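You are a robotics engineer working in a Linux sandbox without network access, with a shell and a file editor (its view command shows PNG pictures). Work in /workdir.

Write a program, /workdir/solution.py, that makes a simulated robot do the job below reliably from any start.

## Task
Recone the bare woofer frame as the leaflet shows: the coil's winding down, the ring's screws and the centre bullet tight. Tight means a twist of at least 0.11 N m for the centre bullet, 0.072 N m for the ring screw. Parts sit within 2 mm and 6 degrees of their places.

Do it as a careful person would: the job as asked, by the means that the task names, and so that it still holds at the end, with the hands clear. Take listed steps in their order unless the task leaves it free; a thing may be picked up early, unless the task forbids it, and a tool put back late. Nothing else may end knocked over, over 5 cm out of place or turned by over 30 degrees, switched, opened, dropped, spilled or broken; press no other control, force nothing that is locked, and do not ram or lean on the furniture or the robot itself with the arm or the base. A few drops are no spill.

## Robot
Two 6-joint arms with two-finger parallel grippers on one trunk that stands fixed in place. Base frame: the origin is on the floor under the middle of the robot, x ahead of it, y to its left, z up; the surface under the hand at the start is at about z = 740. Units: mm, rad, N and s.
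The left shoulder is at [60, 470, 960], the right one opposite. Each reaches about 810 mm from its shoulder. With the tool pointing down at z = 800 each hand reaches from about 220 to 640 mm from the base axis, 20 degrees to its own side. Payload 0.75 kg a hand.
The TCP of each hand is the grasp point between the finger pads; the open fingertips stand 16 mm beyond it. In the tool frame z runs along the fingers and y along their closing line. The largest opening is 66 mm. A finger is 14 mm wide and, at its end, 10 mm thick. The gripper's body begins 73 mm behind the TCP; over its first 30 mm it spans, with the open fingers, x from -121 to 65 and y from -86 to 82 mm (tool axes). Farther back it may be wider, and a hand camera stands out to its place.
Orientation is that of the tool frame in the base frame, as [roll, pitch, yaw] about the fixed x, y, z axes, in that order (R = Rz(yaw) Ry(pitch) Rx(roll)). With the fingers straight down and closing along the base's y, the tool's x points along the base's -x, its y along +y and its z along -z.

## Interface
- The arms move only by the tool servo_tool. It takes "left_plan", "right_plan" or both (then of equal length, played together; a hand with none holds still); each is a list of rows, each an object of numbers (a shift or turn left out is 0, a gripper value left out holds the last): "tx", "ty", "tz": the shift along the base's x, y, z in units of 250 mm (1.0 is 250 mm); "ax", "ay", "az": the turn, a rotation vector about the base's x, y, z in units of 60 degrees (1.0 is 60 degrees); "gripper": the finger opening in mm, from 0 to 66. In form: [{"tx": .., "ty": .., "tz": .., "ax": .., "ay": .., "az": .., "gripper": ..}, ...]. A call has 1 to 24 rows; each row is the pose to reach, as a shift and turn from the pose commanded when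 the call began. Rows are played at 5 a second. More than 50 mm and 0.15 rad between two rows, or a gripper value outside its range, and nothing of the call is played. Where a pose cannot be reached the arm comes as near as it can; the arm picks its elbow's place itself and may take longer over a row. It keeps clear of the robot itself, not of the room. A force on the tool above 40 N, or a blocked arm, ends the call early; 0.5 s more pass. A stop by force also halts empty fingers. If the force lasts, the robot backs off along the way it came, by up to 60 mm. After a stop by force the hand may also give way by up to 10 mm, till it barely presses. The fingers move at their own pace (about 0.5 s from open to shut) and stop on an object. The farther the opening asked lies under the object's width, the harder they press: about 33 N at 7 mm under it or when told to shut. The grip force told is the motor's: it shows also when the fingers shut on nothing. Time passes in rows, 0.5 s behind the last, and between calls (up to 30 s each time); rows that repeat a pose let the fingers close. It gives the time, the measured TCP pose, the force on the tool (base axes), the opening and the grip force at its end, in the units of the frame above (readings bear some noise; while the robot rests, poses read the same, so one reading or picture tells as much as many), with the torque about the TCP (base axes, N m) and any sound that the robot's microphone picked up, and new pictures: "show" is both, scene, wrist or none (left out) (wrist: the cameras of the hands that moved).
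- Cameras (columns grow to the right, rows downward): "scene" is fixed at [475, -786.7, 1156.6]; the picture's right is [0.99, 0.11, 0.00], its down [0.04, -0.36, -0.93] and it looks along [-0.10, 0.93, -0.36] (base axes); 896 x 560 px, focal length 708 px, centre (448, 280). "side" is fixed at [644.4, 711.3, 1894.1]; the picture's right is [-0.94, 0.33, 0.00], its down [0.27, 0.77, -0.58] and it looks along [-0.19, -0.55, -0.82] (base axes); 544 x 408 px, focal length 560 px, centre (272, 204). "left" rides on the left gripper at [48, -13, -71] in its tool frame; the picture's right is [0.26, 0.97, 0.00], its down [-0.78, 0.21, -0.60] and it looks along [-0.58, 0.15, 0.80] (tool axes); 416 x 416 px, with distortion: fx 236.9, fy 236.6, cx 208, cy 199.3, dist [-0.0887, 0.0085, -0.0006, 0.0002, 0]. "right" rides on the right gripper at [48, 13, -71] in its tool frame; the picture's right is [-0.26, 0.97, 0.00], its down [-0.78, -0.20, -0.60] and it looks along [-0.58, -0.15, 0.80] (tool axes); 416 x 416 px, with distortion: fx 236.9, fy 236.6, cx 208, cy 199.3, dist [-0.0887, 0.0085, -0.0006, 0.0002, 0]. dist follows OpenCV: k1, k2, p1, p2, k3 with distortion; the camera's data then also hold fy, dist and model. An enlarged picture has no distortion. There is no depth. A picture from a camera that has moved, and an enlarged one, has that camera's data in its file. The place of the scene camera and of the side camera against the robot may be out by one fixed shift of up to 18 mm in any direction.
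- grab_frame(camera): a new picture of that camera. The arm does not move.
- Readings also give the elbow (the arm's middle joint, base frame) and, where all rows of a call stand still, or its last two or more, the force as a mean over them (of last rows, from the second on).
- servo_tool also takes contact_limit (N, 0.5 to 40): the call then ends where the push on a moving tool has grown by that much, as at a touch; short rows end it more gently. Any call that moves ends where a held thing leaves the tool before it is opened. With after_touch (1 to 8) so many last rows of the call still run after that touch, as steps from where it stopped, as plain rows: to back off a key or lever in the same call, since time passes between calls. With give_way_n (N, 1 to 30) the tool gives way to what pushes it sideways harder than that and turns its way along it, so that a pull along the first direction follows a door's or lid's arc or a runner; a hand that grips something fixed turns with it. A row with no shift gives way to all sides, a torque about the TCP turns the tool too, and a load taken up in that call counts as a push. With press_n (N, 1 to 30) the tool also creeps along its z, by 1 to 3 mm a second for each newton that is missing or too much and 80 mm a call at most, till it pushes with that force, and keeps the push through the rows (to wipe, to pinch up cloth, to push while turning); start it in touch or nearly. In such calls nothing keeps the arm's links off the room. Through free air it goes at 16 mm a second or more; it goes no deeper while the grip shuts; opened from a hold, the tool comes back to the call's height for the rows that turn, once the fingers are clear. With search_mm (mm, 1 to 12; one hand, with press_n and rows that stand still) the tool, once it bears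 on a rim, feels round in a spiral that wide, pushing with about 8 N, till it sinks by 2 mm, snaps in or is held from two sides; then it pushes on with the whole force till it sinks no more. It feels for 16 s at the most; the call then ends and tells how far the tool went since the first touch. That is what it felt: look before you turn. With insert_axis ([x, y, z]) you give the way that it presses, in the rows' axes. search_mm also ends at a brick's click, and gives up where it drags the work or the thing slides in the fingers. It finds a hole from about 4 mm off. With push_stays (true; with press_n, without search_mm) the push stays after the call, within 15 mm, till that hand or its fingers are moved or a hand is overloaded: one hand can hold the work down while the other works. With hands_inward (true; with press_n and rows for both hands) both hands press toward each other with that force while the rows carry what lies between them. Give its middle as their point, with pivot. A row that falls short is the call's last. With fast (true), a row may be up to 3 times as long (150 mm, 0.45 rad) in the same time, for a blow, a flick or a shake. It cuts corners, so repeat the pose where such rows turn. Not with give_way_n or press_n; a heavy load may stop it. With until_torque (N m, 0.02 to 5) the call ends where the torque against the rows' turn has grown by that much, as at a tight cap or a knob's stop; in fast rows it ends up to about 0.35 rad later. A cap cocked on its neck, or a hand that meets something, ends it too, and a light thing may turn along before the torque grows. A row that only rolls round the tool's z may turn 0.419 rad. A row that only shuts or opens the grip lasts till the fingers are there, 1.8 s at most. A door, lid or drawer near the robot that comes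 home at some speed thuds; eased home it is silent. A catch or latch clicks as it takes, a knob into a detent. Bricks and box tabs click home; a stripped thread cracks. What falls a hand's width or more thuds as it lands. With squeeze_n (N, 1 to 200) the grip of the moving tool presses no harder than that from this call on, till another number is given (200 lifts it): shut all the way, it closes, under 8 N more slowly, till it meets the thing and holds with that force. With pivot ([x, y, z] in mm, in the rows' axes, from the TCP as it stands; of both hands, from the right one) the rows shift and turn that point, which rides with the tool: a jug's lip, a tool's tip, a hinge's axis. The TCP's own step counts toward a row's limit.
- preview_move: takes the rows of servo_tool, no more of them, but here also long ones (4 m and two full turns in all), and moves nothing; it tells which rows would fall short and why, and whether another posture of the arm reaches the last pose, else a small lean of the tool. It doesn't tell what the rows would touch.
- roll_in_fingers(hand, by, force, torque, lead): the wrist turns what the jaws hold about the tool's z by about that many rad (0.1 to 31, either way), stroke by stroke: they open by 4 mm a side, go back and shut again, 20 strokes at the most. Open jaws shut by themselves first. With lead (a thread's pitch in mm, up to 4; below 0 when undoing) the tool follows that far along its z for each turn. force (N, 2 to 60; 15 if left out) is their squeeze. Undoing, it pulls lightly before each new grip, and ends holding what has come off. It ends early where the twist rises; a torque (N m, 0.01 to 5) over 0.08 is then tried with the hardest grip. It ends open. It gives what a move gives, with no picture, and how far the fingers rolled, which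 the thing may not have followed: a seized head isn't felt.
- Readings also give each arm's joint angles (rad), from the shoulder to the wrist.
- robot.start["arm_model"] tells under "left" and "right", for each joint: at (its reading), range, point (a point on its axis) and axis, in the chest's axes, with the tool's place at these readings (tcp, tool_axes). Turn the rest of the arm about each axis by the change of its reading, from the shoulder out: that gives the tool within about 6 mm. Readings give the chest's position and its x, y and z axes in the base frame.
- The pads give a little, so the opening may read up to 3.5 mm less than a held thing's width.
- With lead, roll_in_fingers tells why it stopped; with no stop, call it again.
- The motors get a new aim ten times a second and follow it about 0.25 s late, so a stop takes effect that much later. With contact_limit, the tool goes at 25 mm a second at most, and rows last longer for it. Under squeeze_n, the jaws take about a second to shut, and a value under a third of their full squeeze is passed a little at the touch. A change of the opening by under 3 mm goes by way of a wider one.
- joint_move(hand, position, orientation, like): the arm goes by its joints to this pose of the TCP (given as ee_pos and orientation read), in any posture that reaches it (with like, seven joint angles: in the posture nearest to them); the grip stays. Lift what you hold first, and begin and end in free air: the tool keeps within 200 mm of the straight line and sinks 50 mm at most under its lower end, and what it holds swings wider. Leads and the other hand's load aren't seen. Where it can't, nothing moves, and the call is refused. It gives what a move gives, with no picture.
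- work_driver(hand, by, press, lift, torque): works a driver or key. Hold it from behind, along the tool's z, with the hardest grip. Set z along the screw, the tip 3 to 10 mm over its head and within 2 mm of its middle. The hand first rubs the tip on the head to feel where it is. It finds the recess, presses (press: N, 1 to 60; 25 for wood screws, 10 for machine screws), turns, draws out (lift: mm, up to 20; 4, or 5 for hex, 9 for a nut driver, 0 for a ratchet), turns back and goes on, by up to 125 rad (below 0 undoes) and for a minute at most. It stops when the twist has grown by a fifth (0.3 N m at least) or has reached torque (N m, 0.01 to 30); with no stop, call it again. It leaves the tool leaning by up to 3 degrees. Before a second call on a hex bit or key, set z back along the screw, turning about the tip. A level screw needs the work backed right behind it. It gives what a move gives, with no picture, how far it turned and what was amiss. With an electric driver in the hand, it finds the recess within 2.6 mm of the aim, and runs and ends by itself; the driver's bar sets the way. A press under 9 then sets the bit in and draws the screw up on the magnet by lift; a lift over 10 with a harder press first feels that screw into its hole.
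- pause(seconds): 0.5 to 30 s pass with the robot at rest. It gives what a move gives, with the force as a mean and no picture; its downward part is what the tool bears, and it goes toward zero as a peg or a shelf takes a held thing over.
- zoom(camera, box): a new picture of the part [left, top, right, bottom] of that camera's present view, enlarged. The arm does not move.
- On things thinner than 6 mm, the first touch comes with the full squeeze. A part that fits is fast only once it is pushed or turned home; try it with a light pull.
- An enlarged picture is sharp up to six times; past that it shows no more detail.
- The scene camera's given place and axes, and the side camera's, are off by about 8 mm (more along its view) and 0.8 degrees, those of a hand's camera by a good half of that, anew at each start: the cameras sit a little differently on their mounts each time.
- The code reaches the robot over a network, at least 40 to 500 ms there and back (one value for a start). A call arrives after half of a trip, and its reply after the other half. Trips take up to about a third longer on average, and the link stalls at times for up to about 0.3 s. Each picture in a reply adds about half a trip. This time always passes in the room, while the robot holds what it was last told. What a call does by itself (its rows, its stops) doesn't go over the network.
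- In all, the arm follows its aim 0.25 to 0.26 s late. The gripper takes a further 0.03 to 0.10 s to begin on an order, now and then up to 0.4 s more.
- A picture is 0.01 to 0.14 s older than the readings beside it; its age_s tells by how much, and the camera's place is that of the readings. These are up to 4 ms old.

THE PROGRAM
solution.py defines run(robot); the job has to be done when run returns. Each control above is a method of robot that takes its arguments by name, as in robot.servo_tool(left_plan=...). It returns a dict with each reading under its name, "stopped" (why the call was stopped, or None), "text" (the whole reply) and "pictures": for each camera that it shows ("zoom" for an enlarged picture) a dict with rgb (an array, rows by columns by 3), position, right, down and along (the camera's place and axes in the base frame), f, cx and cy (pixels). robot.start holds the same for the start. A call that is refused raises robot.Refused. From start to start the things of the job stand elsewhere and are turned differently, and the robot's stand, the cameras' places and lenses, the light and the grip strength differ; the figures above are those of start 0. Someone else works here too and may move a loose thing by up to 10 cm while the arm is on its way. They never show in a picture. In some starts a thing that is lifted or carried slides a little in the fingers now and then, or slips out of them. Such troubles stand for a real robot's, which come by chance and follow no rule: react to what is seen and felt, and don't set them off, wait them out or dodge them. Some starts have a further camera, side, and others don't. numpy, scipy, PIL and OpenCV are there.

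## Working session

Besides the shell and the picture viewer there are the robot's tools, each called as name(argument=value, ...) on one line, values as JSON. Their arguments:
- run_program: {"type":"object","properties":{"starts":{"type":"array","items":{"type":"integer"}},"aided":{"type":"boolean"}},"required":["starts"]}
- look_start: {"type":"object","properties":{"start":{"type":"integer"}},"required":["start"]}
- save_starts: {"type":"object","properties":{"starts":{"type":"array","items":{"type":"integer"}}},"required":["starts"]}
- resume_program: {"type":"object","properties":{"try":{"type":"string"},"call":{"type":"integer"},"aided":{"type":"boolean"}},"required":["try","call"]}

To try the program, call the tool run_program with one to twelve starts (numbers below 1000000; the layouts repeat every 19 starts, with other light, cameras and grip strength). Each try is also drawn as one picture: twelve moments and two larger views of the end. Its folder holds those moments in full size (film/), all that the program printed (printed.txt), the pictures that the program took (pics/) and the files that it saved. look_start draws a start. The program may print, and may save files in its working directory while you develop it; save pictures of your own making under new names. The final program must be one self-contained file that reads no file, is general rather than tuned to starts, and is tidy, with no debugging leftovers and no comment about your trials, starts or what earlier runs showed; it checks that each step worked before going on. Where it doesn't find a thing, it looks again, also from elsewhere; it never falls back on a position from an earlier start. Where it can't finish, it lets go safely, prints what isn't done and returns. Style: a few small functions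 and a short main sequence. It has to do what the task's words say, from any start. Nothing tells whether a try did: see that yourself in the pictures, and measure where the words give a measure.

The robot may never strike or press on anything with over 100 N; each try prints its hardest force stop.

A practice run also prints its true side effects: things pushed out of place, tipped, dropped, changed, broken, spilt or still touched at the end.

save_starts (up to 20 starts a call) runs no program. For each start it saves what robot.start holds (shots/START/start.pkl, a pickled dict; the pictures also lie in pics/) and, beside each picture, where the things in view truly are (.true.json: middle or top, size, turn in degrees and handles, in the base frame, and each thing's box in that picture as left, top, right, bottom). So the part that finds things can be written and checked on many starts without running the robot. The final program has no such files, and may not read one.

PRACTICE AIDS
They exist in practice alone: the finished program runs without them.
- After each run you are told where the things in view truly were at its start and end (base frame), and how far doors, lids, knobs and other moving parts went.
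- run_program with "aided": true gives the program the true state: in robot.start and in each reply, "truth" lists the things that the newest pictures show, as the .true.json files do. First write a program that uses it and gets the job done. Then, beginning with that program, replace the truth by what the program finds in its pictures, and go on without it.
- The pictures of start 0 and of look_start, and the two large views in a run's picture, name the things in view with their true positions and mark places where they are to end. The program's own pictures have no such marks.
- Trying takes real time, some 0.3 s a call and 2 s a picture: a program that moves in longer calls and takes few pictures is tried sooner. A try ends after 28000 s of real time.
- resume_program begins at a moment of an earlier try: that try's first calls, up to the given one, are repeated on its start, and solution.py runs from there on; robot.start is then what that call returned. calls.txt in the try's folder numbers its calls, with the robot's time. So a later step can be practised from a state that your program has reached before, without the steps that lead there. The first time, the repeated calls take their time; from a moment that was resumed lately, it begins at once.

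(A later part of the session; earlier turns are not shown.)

```bash
cd /workdir && cat build.sh && cat dev/trace.py dev/rec.py dev/aid.py dev/mock.py dev/lib.py; ls dev runs
```

```text
#!/bin/bash
# build.sh: final program;  build.sh dev/eN.py: program + recorder + experiment
cd /workdir; if [ -n "$1" ]; then cat src/*.py dev/rec.py dev/aid.py dev/trace.py "$@" > solution.py; else cat src/*.py > solution.py; fi; python3 -m py_compile solution.py
def true_of(R,shape):
    return [t for t in R.last.get('truth',[]) if NAMES.get(t['name']) is shape or (shape is RINGED_FRAME and NAMES.get(t['name']) is FRAME)]
def short(t): return f"{t['centre']} y{t['yaw']:.0f} t{t['tilt']}"
def truth_now(R,camera='scene'):
    T={}
    for t in R.grab_frame(camera=camera).get('truth',[]):
        if t['name'] in NAMES: T.setdefault(NAMES[t['name']].name,[]).append(t)
    return T
_refit=refit
def refit(part,views,spread,reaches=(4,2,1,.5),least=.4):
    was=part.at; q=_refit(part,views,spread,reaches,least); g=gap(was,part.at); who=sys._getframe(1).f_code.co_name
    if who=='settle': who=sys._getframe(2).f_code.co_name+'/s'
    if least>.1 and not who.startswith('sight'):
        T=true_of(views[0].arm.robot,part.shape) if not who.startswith('find') else []
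        t=min(T,key=lambda t:norm(t['centre']-part.middle())) if T else None
        say('  fit',who,part.shape.name,[v.call for v in views][-2:],g[:3],np.degrees(g[3:]).round(1),round(q,2),'at',part.middle().round(1),*(['true',short(t)] if t else []))
        if not who.startswith('find'):
            for v in views: TAGS.append((f'{who} {part.shape.name}{"+" if part.shape is RINGED_FRAME else ""} {q:.2f}',v.call,part.at))
    return q
_vi=View.__init__
def _init(s,arm,*a,**k): _vi(s,arm,*a,**k); s.call=len(arm.robot.log)-1
View.__init__=_init
_c=Arm.correct
def _correct(a,goal,sink,*p,**k):
    r=_c(a,goal,sink,*p,**k); g=gap(goal,a.tool()); say('      c',sys._getframe(1).f_code.co_name[0],len(a.robot.log)-1,g[:3],round(np.degrees(norm(g[3:])),1),a.force); return r
Arm.correct=_correct
_n=Arm.note
def _note(a,r):
    _n(a,r); x=[l for l in r.get('text','').split('\n') if not l.startswith(('left_','right_','clock','chest','left joints','right joints','stops so','truth'))]
    if x and hasattr(a,'mount'): say('    !!',len(a.robot.log)-1,[l[:150] for l in x])
    return r
Arm.note=_note
_g=Arm.grip
def _grip(a,o,**k):
    r=_g(a,o,**k)
    if o==0: say('    grip',len(a.robot.log)-1,a.opening,r[a.name+'_finger_force'])
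    return r
Arm.grip=_grip
def traced(name,show):
    f=globals()[name]
    def g(*a,**k):
        R=G['R']; say('>',name,len(R.log),'t',R.last['clock'],'w',round(time.time()-G['t0']),'cpu',round(time.process_time()),*[x.name for x in a if isinstance(x,(Shape,Arm))])
        try: r=f(*a,**k)
        except Trouble as t: say('< TROUBLE',name,t); raise
        if show: say('<',name,show(r,*a))
        return r
    globals()[name]=g
traced('plan',lambda r,*a:f"{r[0].name} {r[1].middle().round()} tilt {np.degrees(np.arccos(-r[2][2,2])):.0f} span {r[0].span(r[1].at@r[2]):.0f} place {r[3]}")
traced('lower',lambda r,*a:round(r,2))
traced('survey',lambda r,room:[(p.shape.name,p.middle().round().tolist()) for p in room.parts]+[np.round(room.fixtures[:1]).tolist(),room.leaflet[1].min()])
traced('calibrate',lambda r,room,*a:[np.round([np.median(abs(e.misses(room.woofer.at,a.error))) for e in a.sightings],1).tolist() for a in room.arms])
traced('take_stance',lambda r,*a:f"{r[0].name} z {placed(r[1],[0,0,16])[2]:.1f} sweep {r[2]:.1f} span {r[0].span(r[0].tool()):.0f} tilt {np.degrees(np.arccos(min(1,-r[0].tool()[2,2]))):.0f}")
for _name in('pick','insert','tighten','check_seated','put_back','find_frame'): traced(_name,None)
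_roll=roll
def roll(arm,angle,opening,*p,**k):
    r=_roll(arm,angle,opening,*p,**k)
    say('    roll',len(arm.robot.log)-1,round(angle,2),round(r,3),k,'tw %.2f'%arm.twist,'STOP'*bool(arm.reply['stopped']),placed(arm.tool(),[0,0,16]),arm.force,arm.opening); return r
_ri=Room.__init__
def _rinit(s,r): G['room']=s; _ri(s,r)
Room.__init__=_rinit
def recorded(robot,job):
    R=G['R']=Rec(robot); G['t0']=time.time()
    try: job(R)
    finally: say('END t',R.last['clock'],'w',round(time.time()-G['t0'])); finish(R,G['room'])
_h=Arm.hover
def _hover(a,goal,*p,**k):
    m=gap(goal,a.tool())[:3]; n=len(a.robot.log); _h(a,goal,*p,**k); g=gap(goal,a.tool()); say('      h',n,len(a.robot.log)-n,m,'->',g[:3],round(np.degrees(norm(g[3:])),1),(a.lag*1000).round()[:5])
Arm.hover=_hover
import pickle, time, sys, os
np.set_printoptions(precision=2,suppress=True,linewidth=200)
class Rec:
    def __init__(s,robot):
        s.r=robot; s.log=[('start',{},s.strip(robot.start))]; s.start=robot.start; s.Refused=robot.Refused; s.last=dict(robot.start)
    def strip(s,r):
        d=dict(r)
        if 'pictures' in d: d['pictures']={c:dict({k:v for k,v in p.items() if k!='rgb'},**({'jpg':cv2.imencode('.jpg',p['rgb'][...,::-1],[cv2.IMWRITE_JPEG_QUALITY,94,cv2.IMWRITE_JPEG_SAMPLING_FACTOR,cv2.IMWRITE_JPEG_SAMPLING_FACTOR_444])[1].tobytes()} if c=='zoom' else {})) for c,p in d['pictures'].items()}
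        return d
    def __getattr__(s,n):
        def f(**k):
            t=time.time(); r=getattr(s.r,n)(**k); s.log.append((n,k,dict(s.strip(r),wall=(t,time.time(),time.process_time())))); s.last.update(r); return r
        return f
OUT=open('out.txt','w',buffering=1); TAGS=[]; G={}
def say(*a): OUT.write(' '.join(str(x) for x in a)+'\n')
def finish(R,room):
    pickle.dump(R.log,open('log.pkl','wb')); pickle.dump(TAGS,open('tags.pkl','wb'))
    pickle.dump(([a.error for a in room.arms],room.woofer.at if room.woofer else None),open('cal.pkl','wb'))
NAMES={'bare woofer frame':FRAME,'voice coil':COIL,'spider ring':SPIDER,'paper cone':CONE,'clamp ring':RING,'ring screw':SCREW,'centre bullet':BULLET}
def true_things(T):
    parts=[];fixtures=[];frame=None;leaflet=([0],[900])
    for t in T:
        c=np.array(t['centre'],float)
        if t['name'] in NAMES:
            sh=NAMES[t['name']]; p=Part(sh,pose(c-[0,0,sh.height/2],about_z(np.radians(t['yaw']+(45 if sh is FRAME else 0))))); p.tilt=t.get('tilt',0)
            if sh is FRAME: frame=p
            else: parts.append(p)
        if t['name']=='electric cross screwdriver':
            x,y=c[:2]; y-=44; fixtures=[(x, y + 44, 32, 967), (x, y - 43, 20, 938)] + [(x, y + along, 38, 798) for along in np.linspace(-70, 70, 5)]
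        if t['name']=='leaflet':
            d=level(np.radians(t['yaw'])); n=level(np.radians(t['yaw']-90)); e=[c+n*t['size'][1]/2+s*210*d for s in(1,-1)]
            leaflet=([e[0][1]-41,e[0][1]-40,e[1][1]+40,e[1][1]+41],[900,e[0][0],e[1][0],900])
    return frame,parts,fixtures,leaflet
# kinematic dry run of the whole program with vision replaced by the truth
import sys,pickle,glob,time
for f in sorted(glob.glob('/workdir/src/*.py'))+['/workdir/dev/aid.py']: exec(compile(open(f).read(),f,'exec'))
np.set_printoptions(precision=2,suppress=True,linewidth=200)
LAY=pickle.load(open('/workdir/dev/layouts.pkl','rb'))
class Mock:
    Refused=KeyError
    def __init__(s,k):
        s.start=pickle.load(open(f'/workdir/shots/{k}/start.pkl','rb')); s.r=dict(s.start); s.clock=0; s.calls=0; s.worst=(0,''); s.span=0; s.turned=0; s.q={}
        s.T={n:pose(s.r[n+'_ee_pos'],Rotation.from_euler('xyz',s.r[n+'_orientation']).as_matrix()) for n in('left','right')}
        for n in s.T: s.r[n+'_wrist_force']=[0,0,0]; s.r[n+'_moment']=np.zeros(3)
        s.frame,s.parts,s.fix,s.leaf=true_things(LAY[k])
    def out(s,stopped=None):
        for a in ROOM.arms:
            n=a.name; qc=backward(shifted(s.T[n],-a.shoulder)); q=s.q[n]=np.clip(s.q.get(n,qc),qc-LEAD_UP,qc+LEAD_DOWN); T=shifted(forward(q),a.shoulder)
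            w=np.linalg.solve(jacobian(q).T,np.r_[-(qc-q)[:5]/JOINT_GIVE[:5],0]); s.r[n+'_wrist_force']=w[:3]*1000; s.r[n+'_moment']=w[3:]+np.cross(HAND*T[:3,2],w[:3])
            s.r[n+'_ee_pos']=T[:3,3].copy(); s.r[n+'_orientation']=Rotation.from_matrix(T[:3,:3]).as_euler('xyz')
        s.calls+=1; return dict(s.r,stopped=stopped)
    def joint_move(s,**k): s.T[k['hand']]=pose(k['position'],Rotation.from_euler('xyz',k['orientation']).as_matrix()); return s.out()
    def servo_tool(s,**k):
        n='left' if 'left_plan' in k else 'right'; rows=k[n+'_plan']; assert 0<len(rows)<=24; T0=P=s.T[n]; s.clock+=.2*len(rows)+.8; a=[a for a in ROOM.arms if a.name==n][0]
        if 'until_torque' in k and s.turned>39: return s.out('torque')
        for r in rows:
            T=nudged(T0,np.array([r[x] for x in('tx','ty','tz','ax','ay','az')])*ROW_UNITS); g=gap(P,T)
            pure=norm(np.cross(g[3:],P[:3,2]))<1e-3 and norm(g[:3])<1e-6
            assert norm(g[:3])<=50 and norm(g[3:])<=(.419 if pure else .15),(g,sys._getframe(2).f_code.co_name); P=T
            if 'until_torque' in k: s.turned+=norm(g[3:])
            if 'gripper' in r: s.r[n+'_gripper_width']=r['gripper'] or WIDTH[0]-.7
            s.span=max(s.span,a.span(T)); qc=backward(shifted(T,-a.shoulder)); s.q[n]=np.clip(s.q.get(n,qc),qc-LEAD_UP,qc+LEAD_DOWN)
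            if r is rows[-1] or len(rows)>3:
                posts=np.array(s.fix+[p.post() for p in s.parts if p is not CUR[0] and p.at is not None]+([s.frame.post()] if norm(T[:2,3]-s.frame.at[:2,3])>110 or T[2,3]>880 else []))
                pts=hand_points(a,T,s.r[n+'_gripper_width']); keep=ROOM.leaflet; ROOM.leaflet=s.leaf
                c=ROOM.crowding(pts,posts,10); ROOM.leaflet=keep
                if c>s.worst[0]: s.worst=(round(c,2),CUR[0] and CUR[0].shape.name,[f.f_code.co_name for f in(sys._getframe(3),sys._getframe(4))],T[:3,3].round())
        s.T[n]=P; return s.out()
class View:
    def __init__(s,arm,box): s.arm=arm; arm.robot.clock+=.5
    def blank(s,p): pass
def refit(part,*a,**k): return 1.
settle=refit
SIGHTS=[]
def sight(arm,room): SIGHTS.append(arm.name[0])
def adjust(*a): pass
_cal=calibrate
def calibrate(room,n,d):
    try: _cal(room,n,d)
    except Trouble as t: assert 'agree' in str(t),t
def find(shape,views,count=1,**k): return [Part(FRAME,R.frame.at)] if shape is FRAME else [p for p in R.parts if p.shape is shape][:count]
def find_drivers(v): return R.fix
def find_leaflet(v): return R.leaf
WIDTH=[0];CUR=[None]
_room=Room.__init__
def _ri(s,r):
    global ROOM; ROOM=s; _room(s,r)
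Room.__init__=_ri
_plan=plan
def plan(room,parts,places):
    arm,part,grip,w=_plan(room,parts,places); WIDTH[0]=part.shape.width; CUR[0]=part; R.turned=0
    c=easiest(arm,room,part,grip,room.posts([part]))[0]; c2=easiest(arm,room,Part(part.shape,room.woofer.at@places[w]),grip,room.posts(parts+[room.woofer]))[0]
    O.append(f"{part.shape.name[:3]} {arm.name[0]} t{np.degrees(np.arccos(-grip[2,2])):.0f} {c:.1f}+{c2:.1f}"); return arm,part,grip,w
_pick=pick
def pick(arm,room,part,grip): _pick(arm,room,part,grip); R.parts.remove(part)
_ts=take_stance
def take_stance(room,shape,place):
    arm,tool,sweep=_ts(room,shape,place); O[-1]+=f" [{arm.name[0]} {sweep:.1f} t{np.degrees(np.arccos(min(1,-arm.tool()[2,2]))):.0f} s{arm.span(arm.tool()):.0f}]"; return arm,tool,sweep
for k in map(int,sys.argv[1:]):
    R=Mock(k); O=[]; SIGHTS.clear(); t0=time.time(); CUR[0]=None; run(R)
    print(k,' | '.join(O),'\n    sim',round(R.clock),'calls',R.calls,'sights',len(SIGHTS),'span',round(R.span),'worst',R.worst,'cpu',round(time.time()-t0),flush=True)
# offline use of the library
import sys,pickle,glob,json; sys.path.insert(0,'/workdir/dev'); sys.path.insert(0,'/workdir')
for f in sorted(glob.glob('/workdir/src/[a-y]_*.py'))+['/workdir/dev/aid.py']: exec(compile(open(f).read(),f,'exec'))
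from load import load
from mont import mont
np.set_printoptions(precision=2,suppress=True,linewidth=200)
SH={s.name:s for s in(FRAME,COIL,SPIDER,CONE,RING,SCREW,BULLET)}; SH['frame+']=RINGED_FRAME
class Fake:
    def __init__(s,log):
        s.start=dict(log[0][2]); s.start['pictures']={c:dict(p,rgb=np.zeros((416,416,3),np.uint8)) for c,p in s.start['pictures'].items()}
    def zoom(s,**k): return {'pictures':{'zoom':s.next}}
def truth(log,name): return [t for t in log[0][2]['truth'] if name in t['name']]
def draw(v,shape=None,at=None,k=2,edges=True):
    im=cv2.resize(v.rgb,None,fx=k,fy=k,interpolation=cv2.INTER_CUBIC); m=cv2.resize(np.isnan(v.colours[...,0]).astype(np.uint8),None,fx=k,fy=k)
    cv2.drawContours(im,cv2.findContours(m,0,1)[0],-1,(255,0,255),1)
    if shape is not None:
        P,_,_=shape.outline((inv(at)@v.camera())[:3,3])
        for u in v.pixels(placed(at,P)): cv2.circle(im,tuple(np.round((u+.5)*k-.5).astype(int).tolist()),1,(0,255,255),-1)
        if edges:
            for u in Edges(v,Part(shape,at),at,.5).found: cv2.circle(im,tuple(np.round((u+.5)*k-.5).astype(int).tolist()),1,(255,0,0),-1)
    return im
class Views(dict):
    def __missing__(s,c):
        p=s.P[c]; p['rgb']=cv2.imdecode(np.frombuffer(p['jpg'],np.uint8),1)[...,::-1].copy(); s.R.next=p; a=s.arms[p['cam']]; a.note(p['read']); v=View(a,[0]*4); v.call=c; v.opening=a.opening; v.read=p['read']; s[c]=v; return v
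from PIL import Image
def session(run):
    run=run if '/' in run else '/workdir/runs/'+run
    log,P=load(run); R=Fake(log); arms={n:Arm(R,n) for n in('left','right')}; err,F=pickle.load(open(run+'/cal.pkl','rb'))
    arms['left'].error,arms['right'].error=err
    V=Views(); V.R=R; V.arms=arms; V.P={p['call']:p for p in P if p['cam'] in arms and 'dist' not in p}
    try: tags=pickle.load(open(run+'/tags.pkl','rb'))
    except Exception: tags=[]
    return log,arms,F,V,tags
dev:
aid.py
base.py
cal.pkl
cal.py
cal2.py
cal3.py
common.py
e1.py
e10.py
e11.py
e12.py
e13.py
e14.py
e15.py
e16.py
e17.py
e18.py
e19.py
e2.py
e3.py
e4.py
e5.py
e6.py
e7.py
e8.py
e9.py
geo.py
h1.py
h2.py
jl.py
kin.py
layouts.pkl
lib.py
load.py
mock.py
p5.py
play.py
play2.py
play3.py
plot.py
q1.py
q10.py
q11.py
q12.py
q13.py
q14.py
q15.py
q16.py
q17.py
q18.py
q19.py
q2.py
q20.py
q21.py
q22.py
q23.py
q24.py
q25.py
q26.py
q27.py
q28.py
q29.py
q3.py
q30.py
q31.py
q32.py
q33.py
q34.py
q35.py
q36.py
q37.py
q38.py
q39.py
q4.py
q40.py
q41.py
q5.py
q6.py
q7.py
q8.py
q9.py
rec.py
sh2.py
show.py
sk.py
st.py
sv.py
t1.py
trace.py

runs:
002_start1
003_start1
004_start0
004_start10
005_start1
006_start1
006_start20
007_start1
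008_start1
009_start7
010_start7
011_start10
012_start1
013_start1
014_start1
015_start1
016_start1
017_start1
018_start1
019_start1
020_start1
021_start1
022_start1
023_start1
024_start0
024_start1
024_start11
024_start14
024_start15
024_start17
024_start2
024_start3
024_start4
024_start5
024_start6
024_start8
025_start10
025_start2
025_start7
026_start1
026_start10
026_start12
026_start15
026_start16
026_start18
026_start2
026_start5
026_start6
026_start7
026_start8
026_start9
027_start1
027_start10
027_start12
027_start14
027_start2
027_start3
027_start4
027_start5
027_start6
027_start7
027_start8
027_start9
028_start1
028_start10
028_start12
028_start14
028_start2
028_start3
028_start4
028_start5
028_start6
028_start7
028_start8
028_start9
029_start1
029_start10
029_start12
029_start14
029_start2
029_start3
029_start4
029_start5
029_start6
029_start7
029_start8
029_start9
```

```bash
cd /workdir && cat dev/common.py dev/e19.py; ls -t dev/e*.py | head -5; cat $(ls -t dev/e*.py | head -1); cat dev/sh2.py dev/sk.py dev/q39.py
```

```text
# full job; on a slip, close views of the lost part. Some layouts: forced drops + close views
def close_views(room,t,why,count=4):
    R=G['R']; c=np.array(t['centre'],float); sh=NAMES[t['name']]; rad={SCREW:28,BULLET:65,COIL:45}.get(sh,sh.radius+25)
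    c0=c+np.r_[CHANCE.uniform(-4,4,2),0]
    for arm in (room.arms[int(c[1]<0)],room.arms[int(c[1]>=0)]):
        O=viewpoints(arm,room,c0,(120+rad/2,160+rad/2))
        if len(O)>5: break
    calls=[]
    for tool in unlike(O,count,lambda T:np.r_[3*(T@arm.eye())[:3,2],.2*arm.joints(T)[5]]):
        travel(arm,room,tool); calls.append(look(arm,c0,rad).call)
    say('CLOSE',why,sh.name,short(t),t['size'],arm.name,len(O),calls); TAGS.append((f'close {sh.name}',calls,(c0,t)))
def all_truth(R):
    T={}
    for cam in('scene','left','right'):
        for n,ts in truth_now(R,cam).items():
            for t in ts:
                if all(norm(np.array(t['centre'])-u['centre'])>1.5 for u in T.get(n,[])): T.setdefault(n,[]).append(t)
    return T
def state(room,why):
    T=all_truth(G['R']); say('STATE',why,[n+' '+short(t) for n in T for t in T[n] if t['centre'][2]>769 or t['tilt']>20]); return T
_cs=check_seated
def check_seated(arm,room,shape,place):
    try: _cs(arm,room,shape,place)
    except Trouble as t: say('IGNORED',t)
    T=truth_now(G['R'],arm.name); say('   ST seated',[short(t) for t in T.get(shape.name,[])+T.get('frame',[]) if t['centre'][2]>769])
_fp=fit_part
def fit_part(room,shape,places):
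    try: return _fp(room,shape,places)
    except Trouble as t:
        say('TROUBLE',t)
        if 'slipped' in str(t):
            T=state(room,'slip')
            for u in T.get(shape.name,[]):
                if all(norm(p.middle()-u['centre'])>12 for p in room.parts if p.shape is shape) and (shape is not SCREW or u['tilt']>10): close_views(room,u,'slip')
        raise
def drops(room):
    R=G['R']
    for u in all_truth(R).get('screw',[]):
        if u['tilt']>10:
            close_views(room,u,'leaning'); room.parts=[p for p in room.parts if p.shape is not SCREW or norm(p.middle()-u['centre'])>20]
    u=[u for u in all_truth(R)['screw'] if u['tilt']<5][0]; close_views(room,u,'upright')
    for shape,tilt in((SCREW,0),(SCREW,.3),(SCREW,0),(BULLET,.3),(COIL,.5),(SPIDER,.2),(CONE,.2)):
        try:
            arm,part,grip,_=plan(room,[p for p in room.parts if p.shape is shape],[pose(INSERTS[0]*(shape is SCREW)+shape.seat*UP)])
            pick(arm,room,part,grip)
            arm.move(nudged(arm.tool(),np.r_[0,0,0,tilt*arm.tool()[:3,1]])); arm.load=None; arm.grip(66); R.pause(seconds=2); let_go(arm)
            T=all_truth(R).get(shape.name,[])
            if T: close_views(room,min(T,key=lambda u:norm(part.middle()-u['centre'])),'drop')
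        except Trouble as t: say('TROUBLE',t)
    survey(room); state(room,'end')
# ring + two screws with torque scans; electric driver as a reference; forced drops with close views
def near_state(room,arm,why):
    T=truth_now(G['R'],room.other(arm).name); c=arm.tool()[:3,3]; F=T.get('frame',[None])[0]
    S=[t for t in T.get('screw',[])+T.get('bullet',[]) if norm((t['centre']-c)[:2])<14 and t['centre'][2]>790]
    say('   ST',why,[short(t) for t in S+[F] if t],[(t['yaw']-F['yaw'])%360 for t in S if F])
_stroke=stroke
def stroke(arm,*a):
    r=_stroke(arm,*a); near_state(G['room'],arm,f'turned {r[0]:.2f} held {r[1]}'); return r
_gg=gauge_grip
def gauge_grip(arm,*o):
    was=arm.load.at; _gg(arm,*o)
    if arm.load.shape is SCREW: arm.load.at=was
_rd=run_down
def run_down(arm,shape,tool,sweep):
    angle=arm.q[5]; near_state(G['room'],arm,'start')
    try: _rd(arm,shape,tool,sweep)
    except Trouble as t: say('TROUBLE',t)
    if shape is not SCREW or G.get('scanned'): return
    G['scanned']=1; keep=shape.torque,shape.cinch; tool=shifted(tool,gap(tool,arm.tool())[:3]*[1,1,0])
    try:
        for dz in(0,.9,-.7):
            for T in(.04,.06,.08,.11):
                shape.torque=T; shape.cinch=.8; roll(arm,angle-arm.q[5],shape.width+6); say('SCAN',dz,T)
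                t,held,mid=stroke(arm,shape,shifted(tool,dz*UP),min(sweep,2.4),.4); tool=shifted(tool,(mid-placed(tool,[0,0,16]))*[.7,.7,0])
                if not held: break
    except Trouble as t: say('TROUBLE',t)
    shape.torque,shape.cinch=keep
def raw_truth(R):
    T=[]
    for cam in('scene','left'): T+=R.grab_frame(camera=cam).get('truth',[])
    return T
def drive(room,places):
    R=G['R']; arm=room.arms[1]; T=raw_truth(R); get=lambda n:[t for t in T if t['name']==n]
    off=room.woofer.middle()-get('bare woofer frame')[0]['centre']; off[2]=0
    c=np.array(get('electric cross screwdriver')[0]['centre'])+off; tool=pose([c[0]+3,c[1],918],hand_down(0))
    arm.grip(66); keep=room.fixtures; travel(arm,room,shifted(tool,85*UP)); arm.move(shifted(tool,12*UP),pace=12); arm.glide(tool,1.); arm.grip(0,squeeze_n=200); arm.grip(0)
    arm.move(shifted(arm.tool(),100*UP),pace=10); say('DRIVER up',arm.tool()[:3,3],arm.force)
    for place in places:
        spot=placed(room.woofer.at,place[:3,3]); goal=pose([spot[0]+3,spot[1],1012],hand_down(0)); arm.move(goal,pace=15)
        for i in range(3):
            T=raw_truth(R); S=min(get('ring screw'),key=lambda t:norm(t['centre']-spot)); tip=get('electric cross screwdriver shaft')[0]
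            d=np.array(S['centre'])+[0,0,9+(10,7,5)[i]]-tip['pivot']; say('DRIVER aim',short(S),tip['pivot'],tip['axis'],d,get('bare woofer frame')[0]['yaw']); goal=shifted(arm.tool(),d); arm.hover(goal)
        try: r=arm.note(R.work_driver(hand='right',by=60,press=12,lift=4,torque=1.0))
        except R.Refused as e: say('REFUSED',e)
        T=raw_truth(R); S=min(get('ring screw'),key=lambda t:norm(t['centre']-spot)); F=get('bare woofer frame')[0]; say('DRIVER done',short(S),short(F),(S['yaw']-F['yaw'])%360)
        arm.move(shifted(arm.tool(),20*UP),pace=10)
def job(R):
    T=[t for t in R.start['truth'] if t['name']=='bare woofer frame'][0]['centre']; L=pickle.load(open('/workdir/dev/layouts.pkl','rb'))
    k=min(range(19),key=lambda k:norm(np.array([t for t in L[k] if t['name']=='bare woofer frame'][0]['centre'])-T)); say('layout',k)
    room=Room(R)
    try:
        persist(room,prepare)
        if k in(3,14,9): return drops(room)
        if k==10:
            mount(room,COIL); mount(room,BULLET)
        mount(room,RING)
        places=sorted([pose(spot+SCREW.seat*UP) for spot in INSERTS],key=lambda p:norm(placed(room.woofer.at,p[:3,3])-room.arms[1].shoulder))
        if k in(12,8,6):
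            mount(room,SCREW,[INSERTS[np.argmin(norm(INSERTS[:,:2]-places[1][:2,3],axis=1))]])
            persist(room,fit_part,SCREW,places[:1]); drive(room,places[:2])
        else:
            far=sorted(INSERTS,key=lambda s:-min(norm(placed(room.woofer.at,s)-a.shoulder) for a in room.arms))
            mount(room,SCREW,far[:1]); mount(room,SCREW,far[2:3])
            if k!=10: persist(room,fit_part,SCREW,[pose(far[1]+SCREW.seat*UP)])
    except Trouble as t: say('STOP',t)
    state(room,'end')
def run(robot): recorded(robot,job)
dev/e19.py
dev/e18.py
dev/e17.py
dev/e16.py
dev/e15.py
# ring + two screws with torque scans; electric driver as a reference; forced drops with close views
def near_state(room,arm,why):
    T=truth_now(G['R'],room.other(arm).name); c=arm.tool()[:3,3]; F=T.get('frame',[None])[0]
    S=[t for t in T.get('screw',[])+T.get('bullet',[]) if norm((t['centre']-c)[:2])<14 and t['centre'][2]>790]
    say('   ST',why,[short(t) for t in S+[F] if t],[(t['yaw']-F['yaw'])%360 for t in S if F])
_stroke=stroke
def stroke(arm,*a):
    r=_stroke(arm,*a); near_state(G['room'],arm,f'turned {r[0]:.2f} held {r[1]}'); return r
_gg=gauge_grip
def gauge_grip(arm,*o):
    was=arm.load.at; _gg(arm,*o)
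    if arm.load.shape is SCREW: arm.load.at=was
_rd=run_down
def run_down(arm,shape,tool,sweep):
    angle=arm.q[5]; near_state(G['room'],arm,'start')
    try: _rd(arm,shape,tool,sweep)
    except Trouble as t: say('TROUBLE',t)
    if shape is not SCREW or G.get('scanned'): return
    G['scanned']=1; keep=shape.torque,shape.cinch; tool=shifted(tool,gap(tool,arm.tool())[:3]*[1,1,0])
    try:
        for dz in(0,.9,-.7):
            for T in(.04,.06,.08,.11):
                shape.torque=T; shape.cinch=.8; roll(arm,angle-arm.q[5],shape.width+6); say('SCAN',dz,T)
                t,held,mid=stroke(arm,shape,shifted(tool,dz*UP),min(sweep,2.4),.4); tool=shifted(tool,(mid-placed(tool,[0,0,16]))*[.7,.7,0])
                if not held: break
    except Trouble as t: say('TROUBLE',t)
    shape.torque,shape.cinch=keep
def raw_truth(R):
    T=[]
    for cam in('scene','left'): T+=R.grab_frame(camera=cam).get('truth',[])
    return T
def drive(room,places):
    R=G['R']; arm=room.arms[1]; T=raw_truth(R); get=lambda n:[t for t in T if t['name']==n]
    off=room.woofer.middle()-get('bare woofer frame')[0]['centre']; off[2]=0
    c=np.array(get('electric cross screwdriver')[0]['centre'])+off; tool=pose([c[0]+3,c[1],918],hand_down(0))
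    arm.grip(66); keep=room.fixtures; travel(arm,room,shifted(tool,85*UP)); arm.move(shifted(tool,12*UP),pace=12); arm.glide(tool,1.); arm.grip(0,squeeze_n=200); arm.grip(0)
    arm.move(shifted(arm.tool(),100*UP),pace=10); say('DRIVER up',arm.tool()[:3,3],arm.force)
    for place in places:
        spot=placed(room.woofer.at,place[:3,3]); goal=pose([spot[0]+3,spot[1],1012],hand_down(0)); arm.move(goal,pace=15)
        for i in range(3):
            T=raw_truth(R); S=min(get('ring screw'),key=lambda t:norm(t['centre']-spot)); tip=get('electric cross screwdriver shaft')[0]
            d=np.array(S['centre'])+[0,0,9+(10,7,5)[i]]-tip['pivot']; say('DRIVER aim',short(S),tip['pivot'],tip['axis'],d,get('bare woofer frame')[0]['yaw']); goal=shifted(arm.tool(),d); arm.hover(goal)
        try: r=arm.note(R.work_driver(hand='right',by=60,press=12,lift=4,torque=1.0))
        except R.Refused as e: say('REFUSED',e)
        T=raw_truth(R); S=min(get('ring screw'),key=lambda t:norm(t['centre']-spot)); F=get('bare woofer frame')[0]; say('DRIVER done',short(S),short(F),(S['yaw']-F['yaw'])%360)
        arm.move(shifted(arm.tool(),20*UP),pace=10)
def job(R):
    T=[t for t in R.start['truth'] if t['name']=='bare woofer frame'][0]['centre']; L=pickle.load(open('/workdir/dev/layouts.pkl','rb'))
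    k=min(range(19),key=lambda k:norm(np.array([t for t in L[k] if t['name']=='bare woofer frame'][0]['centre'])-T)); say('layout',k)
    room=Room(R)
    try:
        persist(room,prepare)
        if k in(3,14,9): return drops(room)
        if k==10:
            mount(room,COIL); mount(room,BULLET)
        mount(room,RING)
        places=sorted([pose(spot+SCREW.seat*UP) for spot in INSERTS],key=lambda p:norm(placed(room.woofer.at,p[:3,3])-room.arms[1].shoulder))
        if k in(12,8,6):
            mount(room,SCREW,[INSERTS[np.argmin(norm(INSERTS[:,:2]-places[1][:2,3],axis=1))]])
            persist(room,fit_part,SCREW,places[:1]); drive(room,places[:2])
        else:
            far=sorted(INSERTS,key=lambda s:-min(norm(placed(room.woofer.at,s)-a.shoulder) for a in room.arms))
            mount(room,SCREW,far[:1]); mount(room,SCREW,far[2:3])
            if k!=10: persist(room,fit_part,SCREW,[pose(far[1]+SCREW.seat*UP)])
    except Trouble as t: say('STOP',t)
    state(room,'end')
def run(robot): recorded(robot,job)
# sh2.py run:call[,call] ... : montage of views with their last tagged outline
exec(open('/workdir/dev/lib.py').read())
ims=[]
for item in sys.argv[1:]:
    run,calls=item.split(':'); log,arms,F,V,tags=session(run)
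    for c in map(int,calls.split(',')):
        T=[t for t in tags if t[1]==c] or [('- -',c,None)]; t,_,at=T[-1]
        im=draw(V[c],SH[t.split()[1]] if at is not None else None,at,1); cv2.putText(im,f'{run[9:]} {t} {c}',(3,14),0,.5,(255,255,0)); ims.append(im)
mont(ims,'v/a.png',min(4,len(ims)),416)
import sys,re
for r in sys.argv[1:]:
    print('==',r); last=None; o=[]
    for l in open(f'/workdir/runs/{r}/out.txt'):
        l=l.strip()
        if l.startswith('roll') and 'until' in l:
            m=re.search(r'\[ *(-?[\d.]+) +(-?[\d.]+) +(-?[\d.]+) *\] \[.*\] ([\d.]+)',l); last=(float(m[3]),float(m[4]))
        if l.startswith('ST turned'):
            m=re.match(r"ST turned (-?[\d.]+) held (\w+) \[(.*)\] \[(.*)\]",l); T=re.findall(r"\[([-\d.]+), ([-\d.]+), ([-\d.]+)\] y(-?\d+) t(\d+)",m[3])
            s=f"{float(m[1]):.1f}{'H' if m[2]=='True' else ''} z{last[0]-800:.1f} o{last[1]}"
            if len(T)>1: s+=f" s{float(T[0][2])-800:.0f} a{m[4][:-2]}"+(f" t{T[0][4]}" if T[0][4]!='0' else '')
            if T: s+=f" F{float(T[-1][0]):.0f},{float(T[-1][1]):.0f},{T[-1][3]}"
            o.append(s)
        elif l.startswith('SCAN'): o.append('<'+l[5:]+'>')
        elif l.startswith(('< take_stance','TROUBLE','< TROUBLE','DRIVER','IGNORED','STOP','ST seated','< plan','REFUSED')):
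            if o: print('   ',' | '.join(o)); o=[]
            print(l[:200])
# recognise on the recorded close views
exec(open('/workdir/dev/lib.py').read())
import time
ims=[]; _s=settle; SS=[]
def settle(p,v,l=0): q=_s(p,v,l); SS.append(round(q,2)); return q
for run in sys.argv[2:]:
    log,arms,F,V,tags=session(run); off=F[:3,3]-truth(log,'woofer')[0]['centre']; off[2]=0
    for t,calls,(c0,tr) in [t for t in tags if t[0].startswith('close') and t[0].split()[1] in sys.argv[1].split(',')]:
        sh=SH[t.split()[1]]; views=[V[c] for c in calls[:3]]; t0=time.time(); SS.clear(); spot=np.r_[c0[:2],BENCH]+off
        p=recognise(sh,[at for z in {0,sh.stands} for at in sh.resting(spot+z*UP,24)],views)
        print(run,calls[0],sh.name,tr['centre'],tr['tilt'],'->',SS,*([(p.middle()-off-tr['centre']).round(1),round(np.degrees(np.arccos(p.at[2,2])))] if p else ['NONE']),round(time.time()-t0,1))
        if p: ims+=[draw(V[c],sh,p.at,1,False) for c in (calls[0],calls[3])]
mont(ims,'v/a.png',8,210)
```

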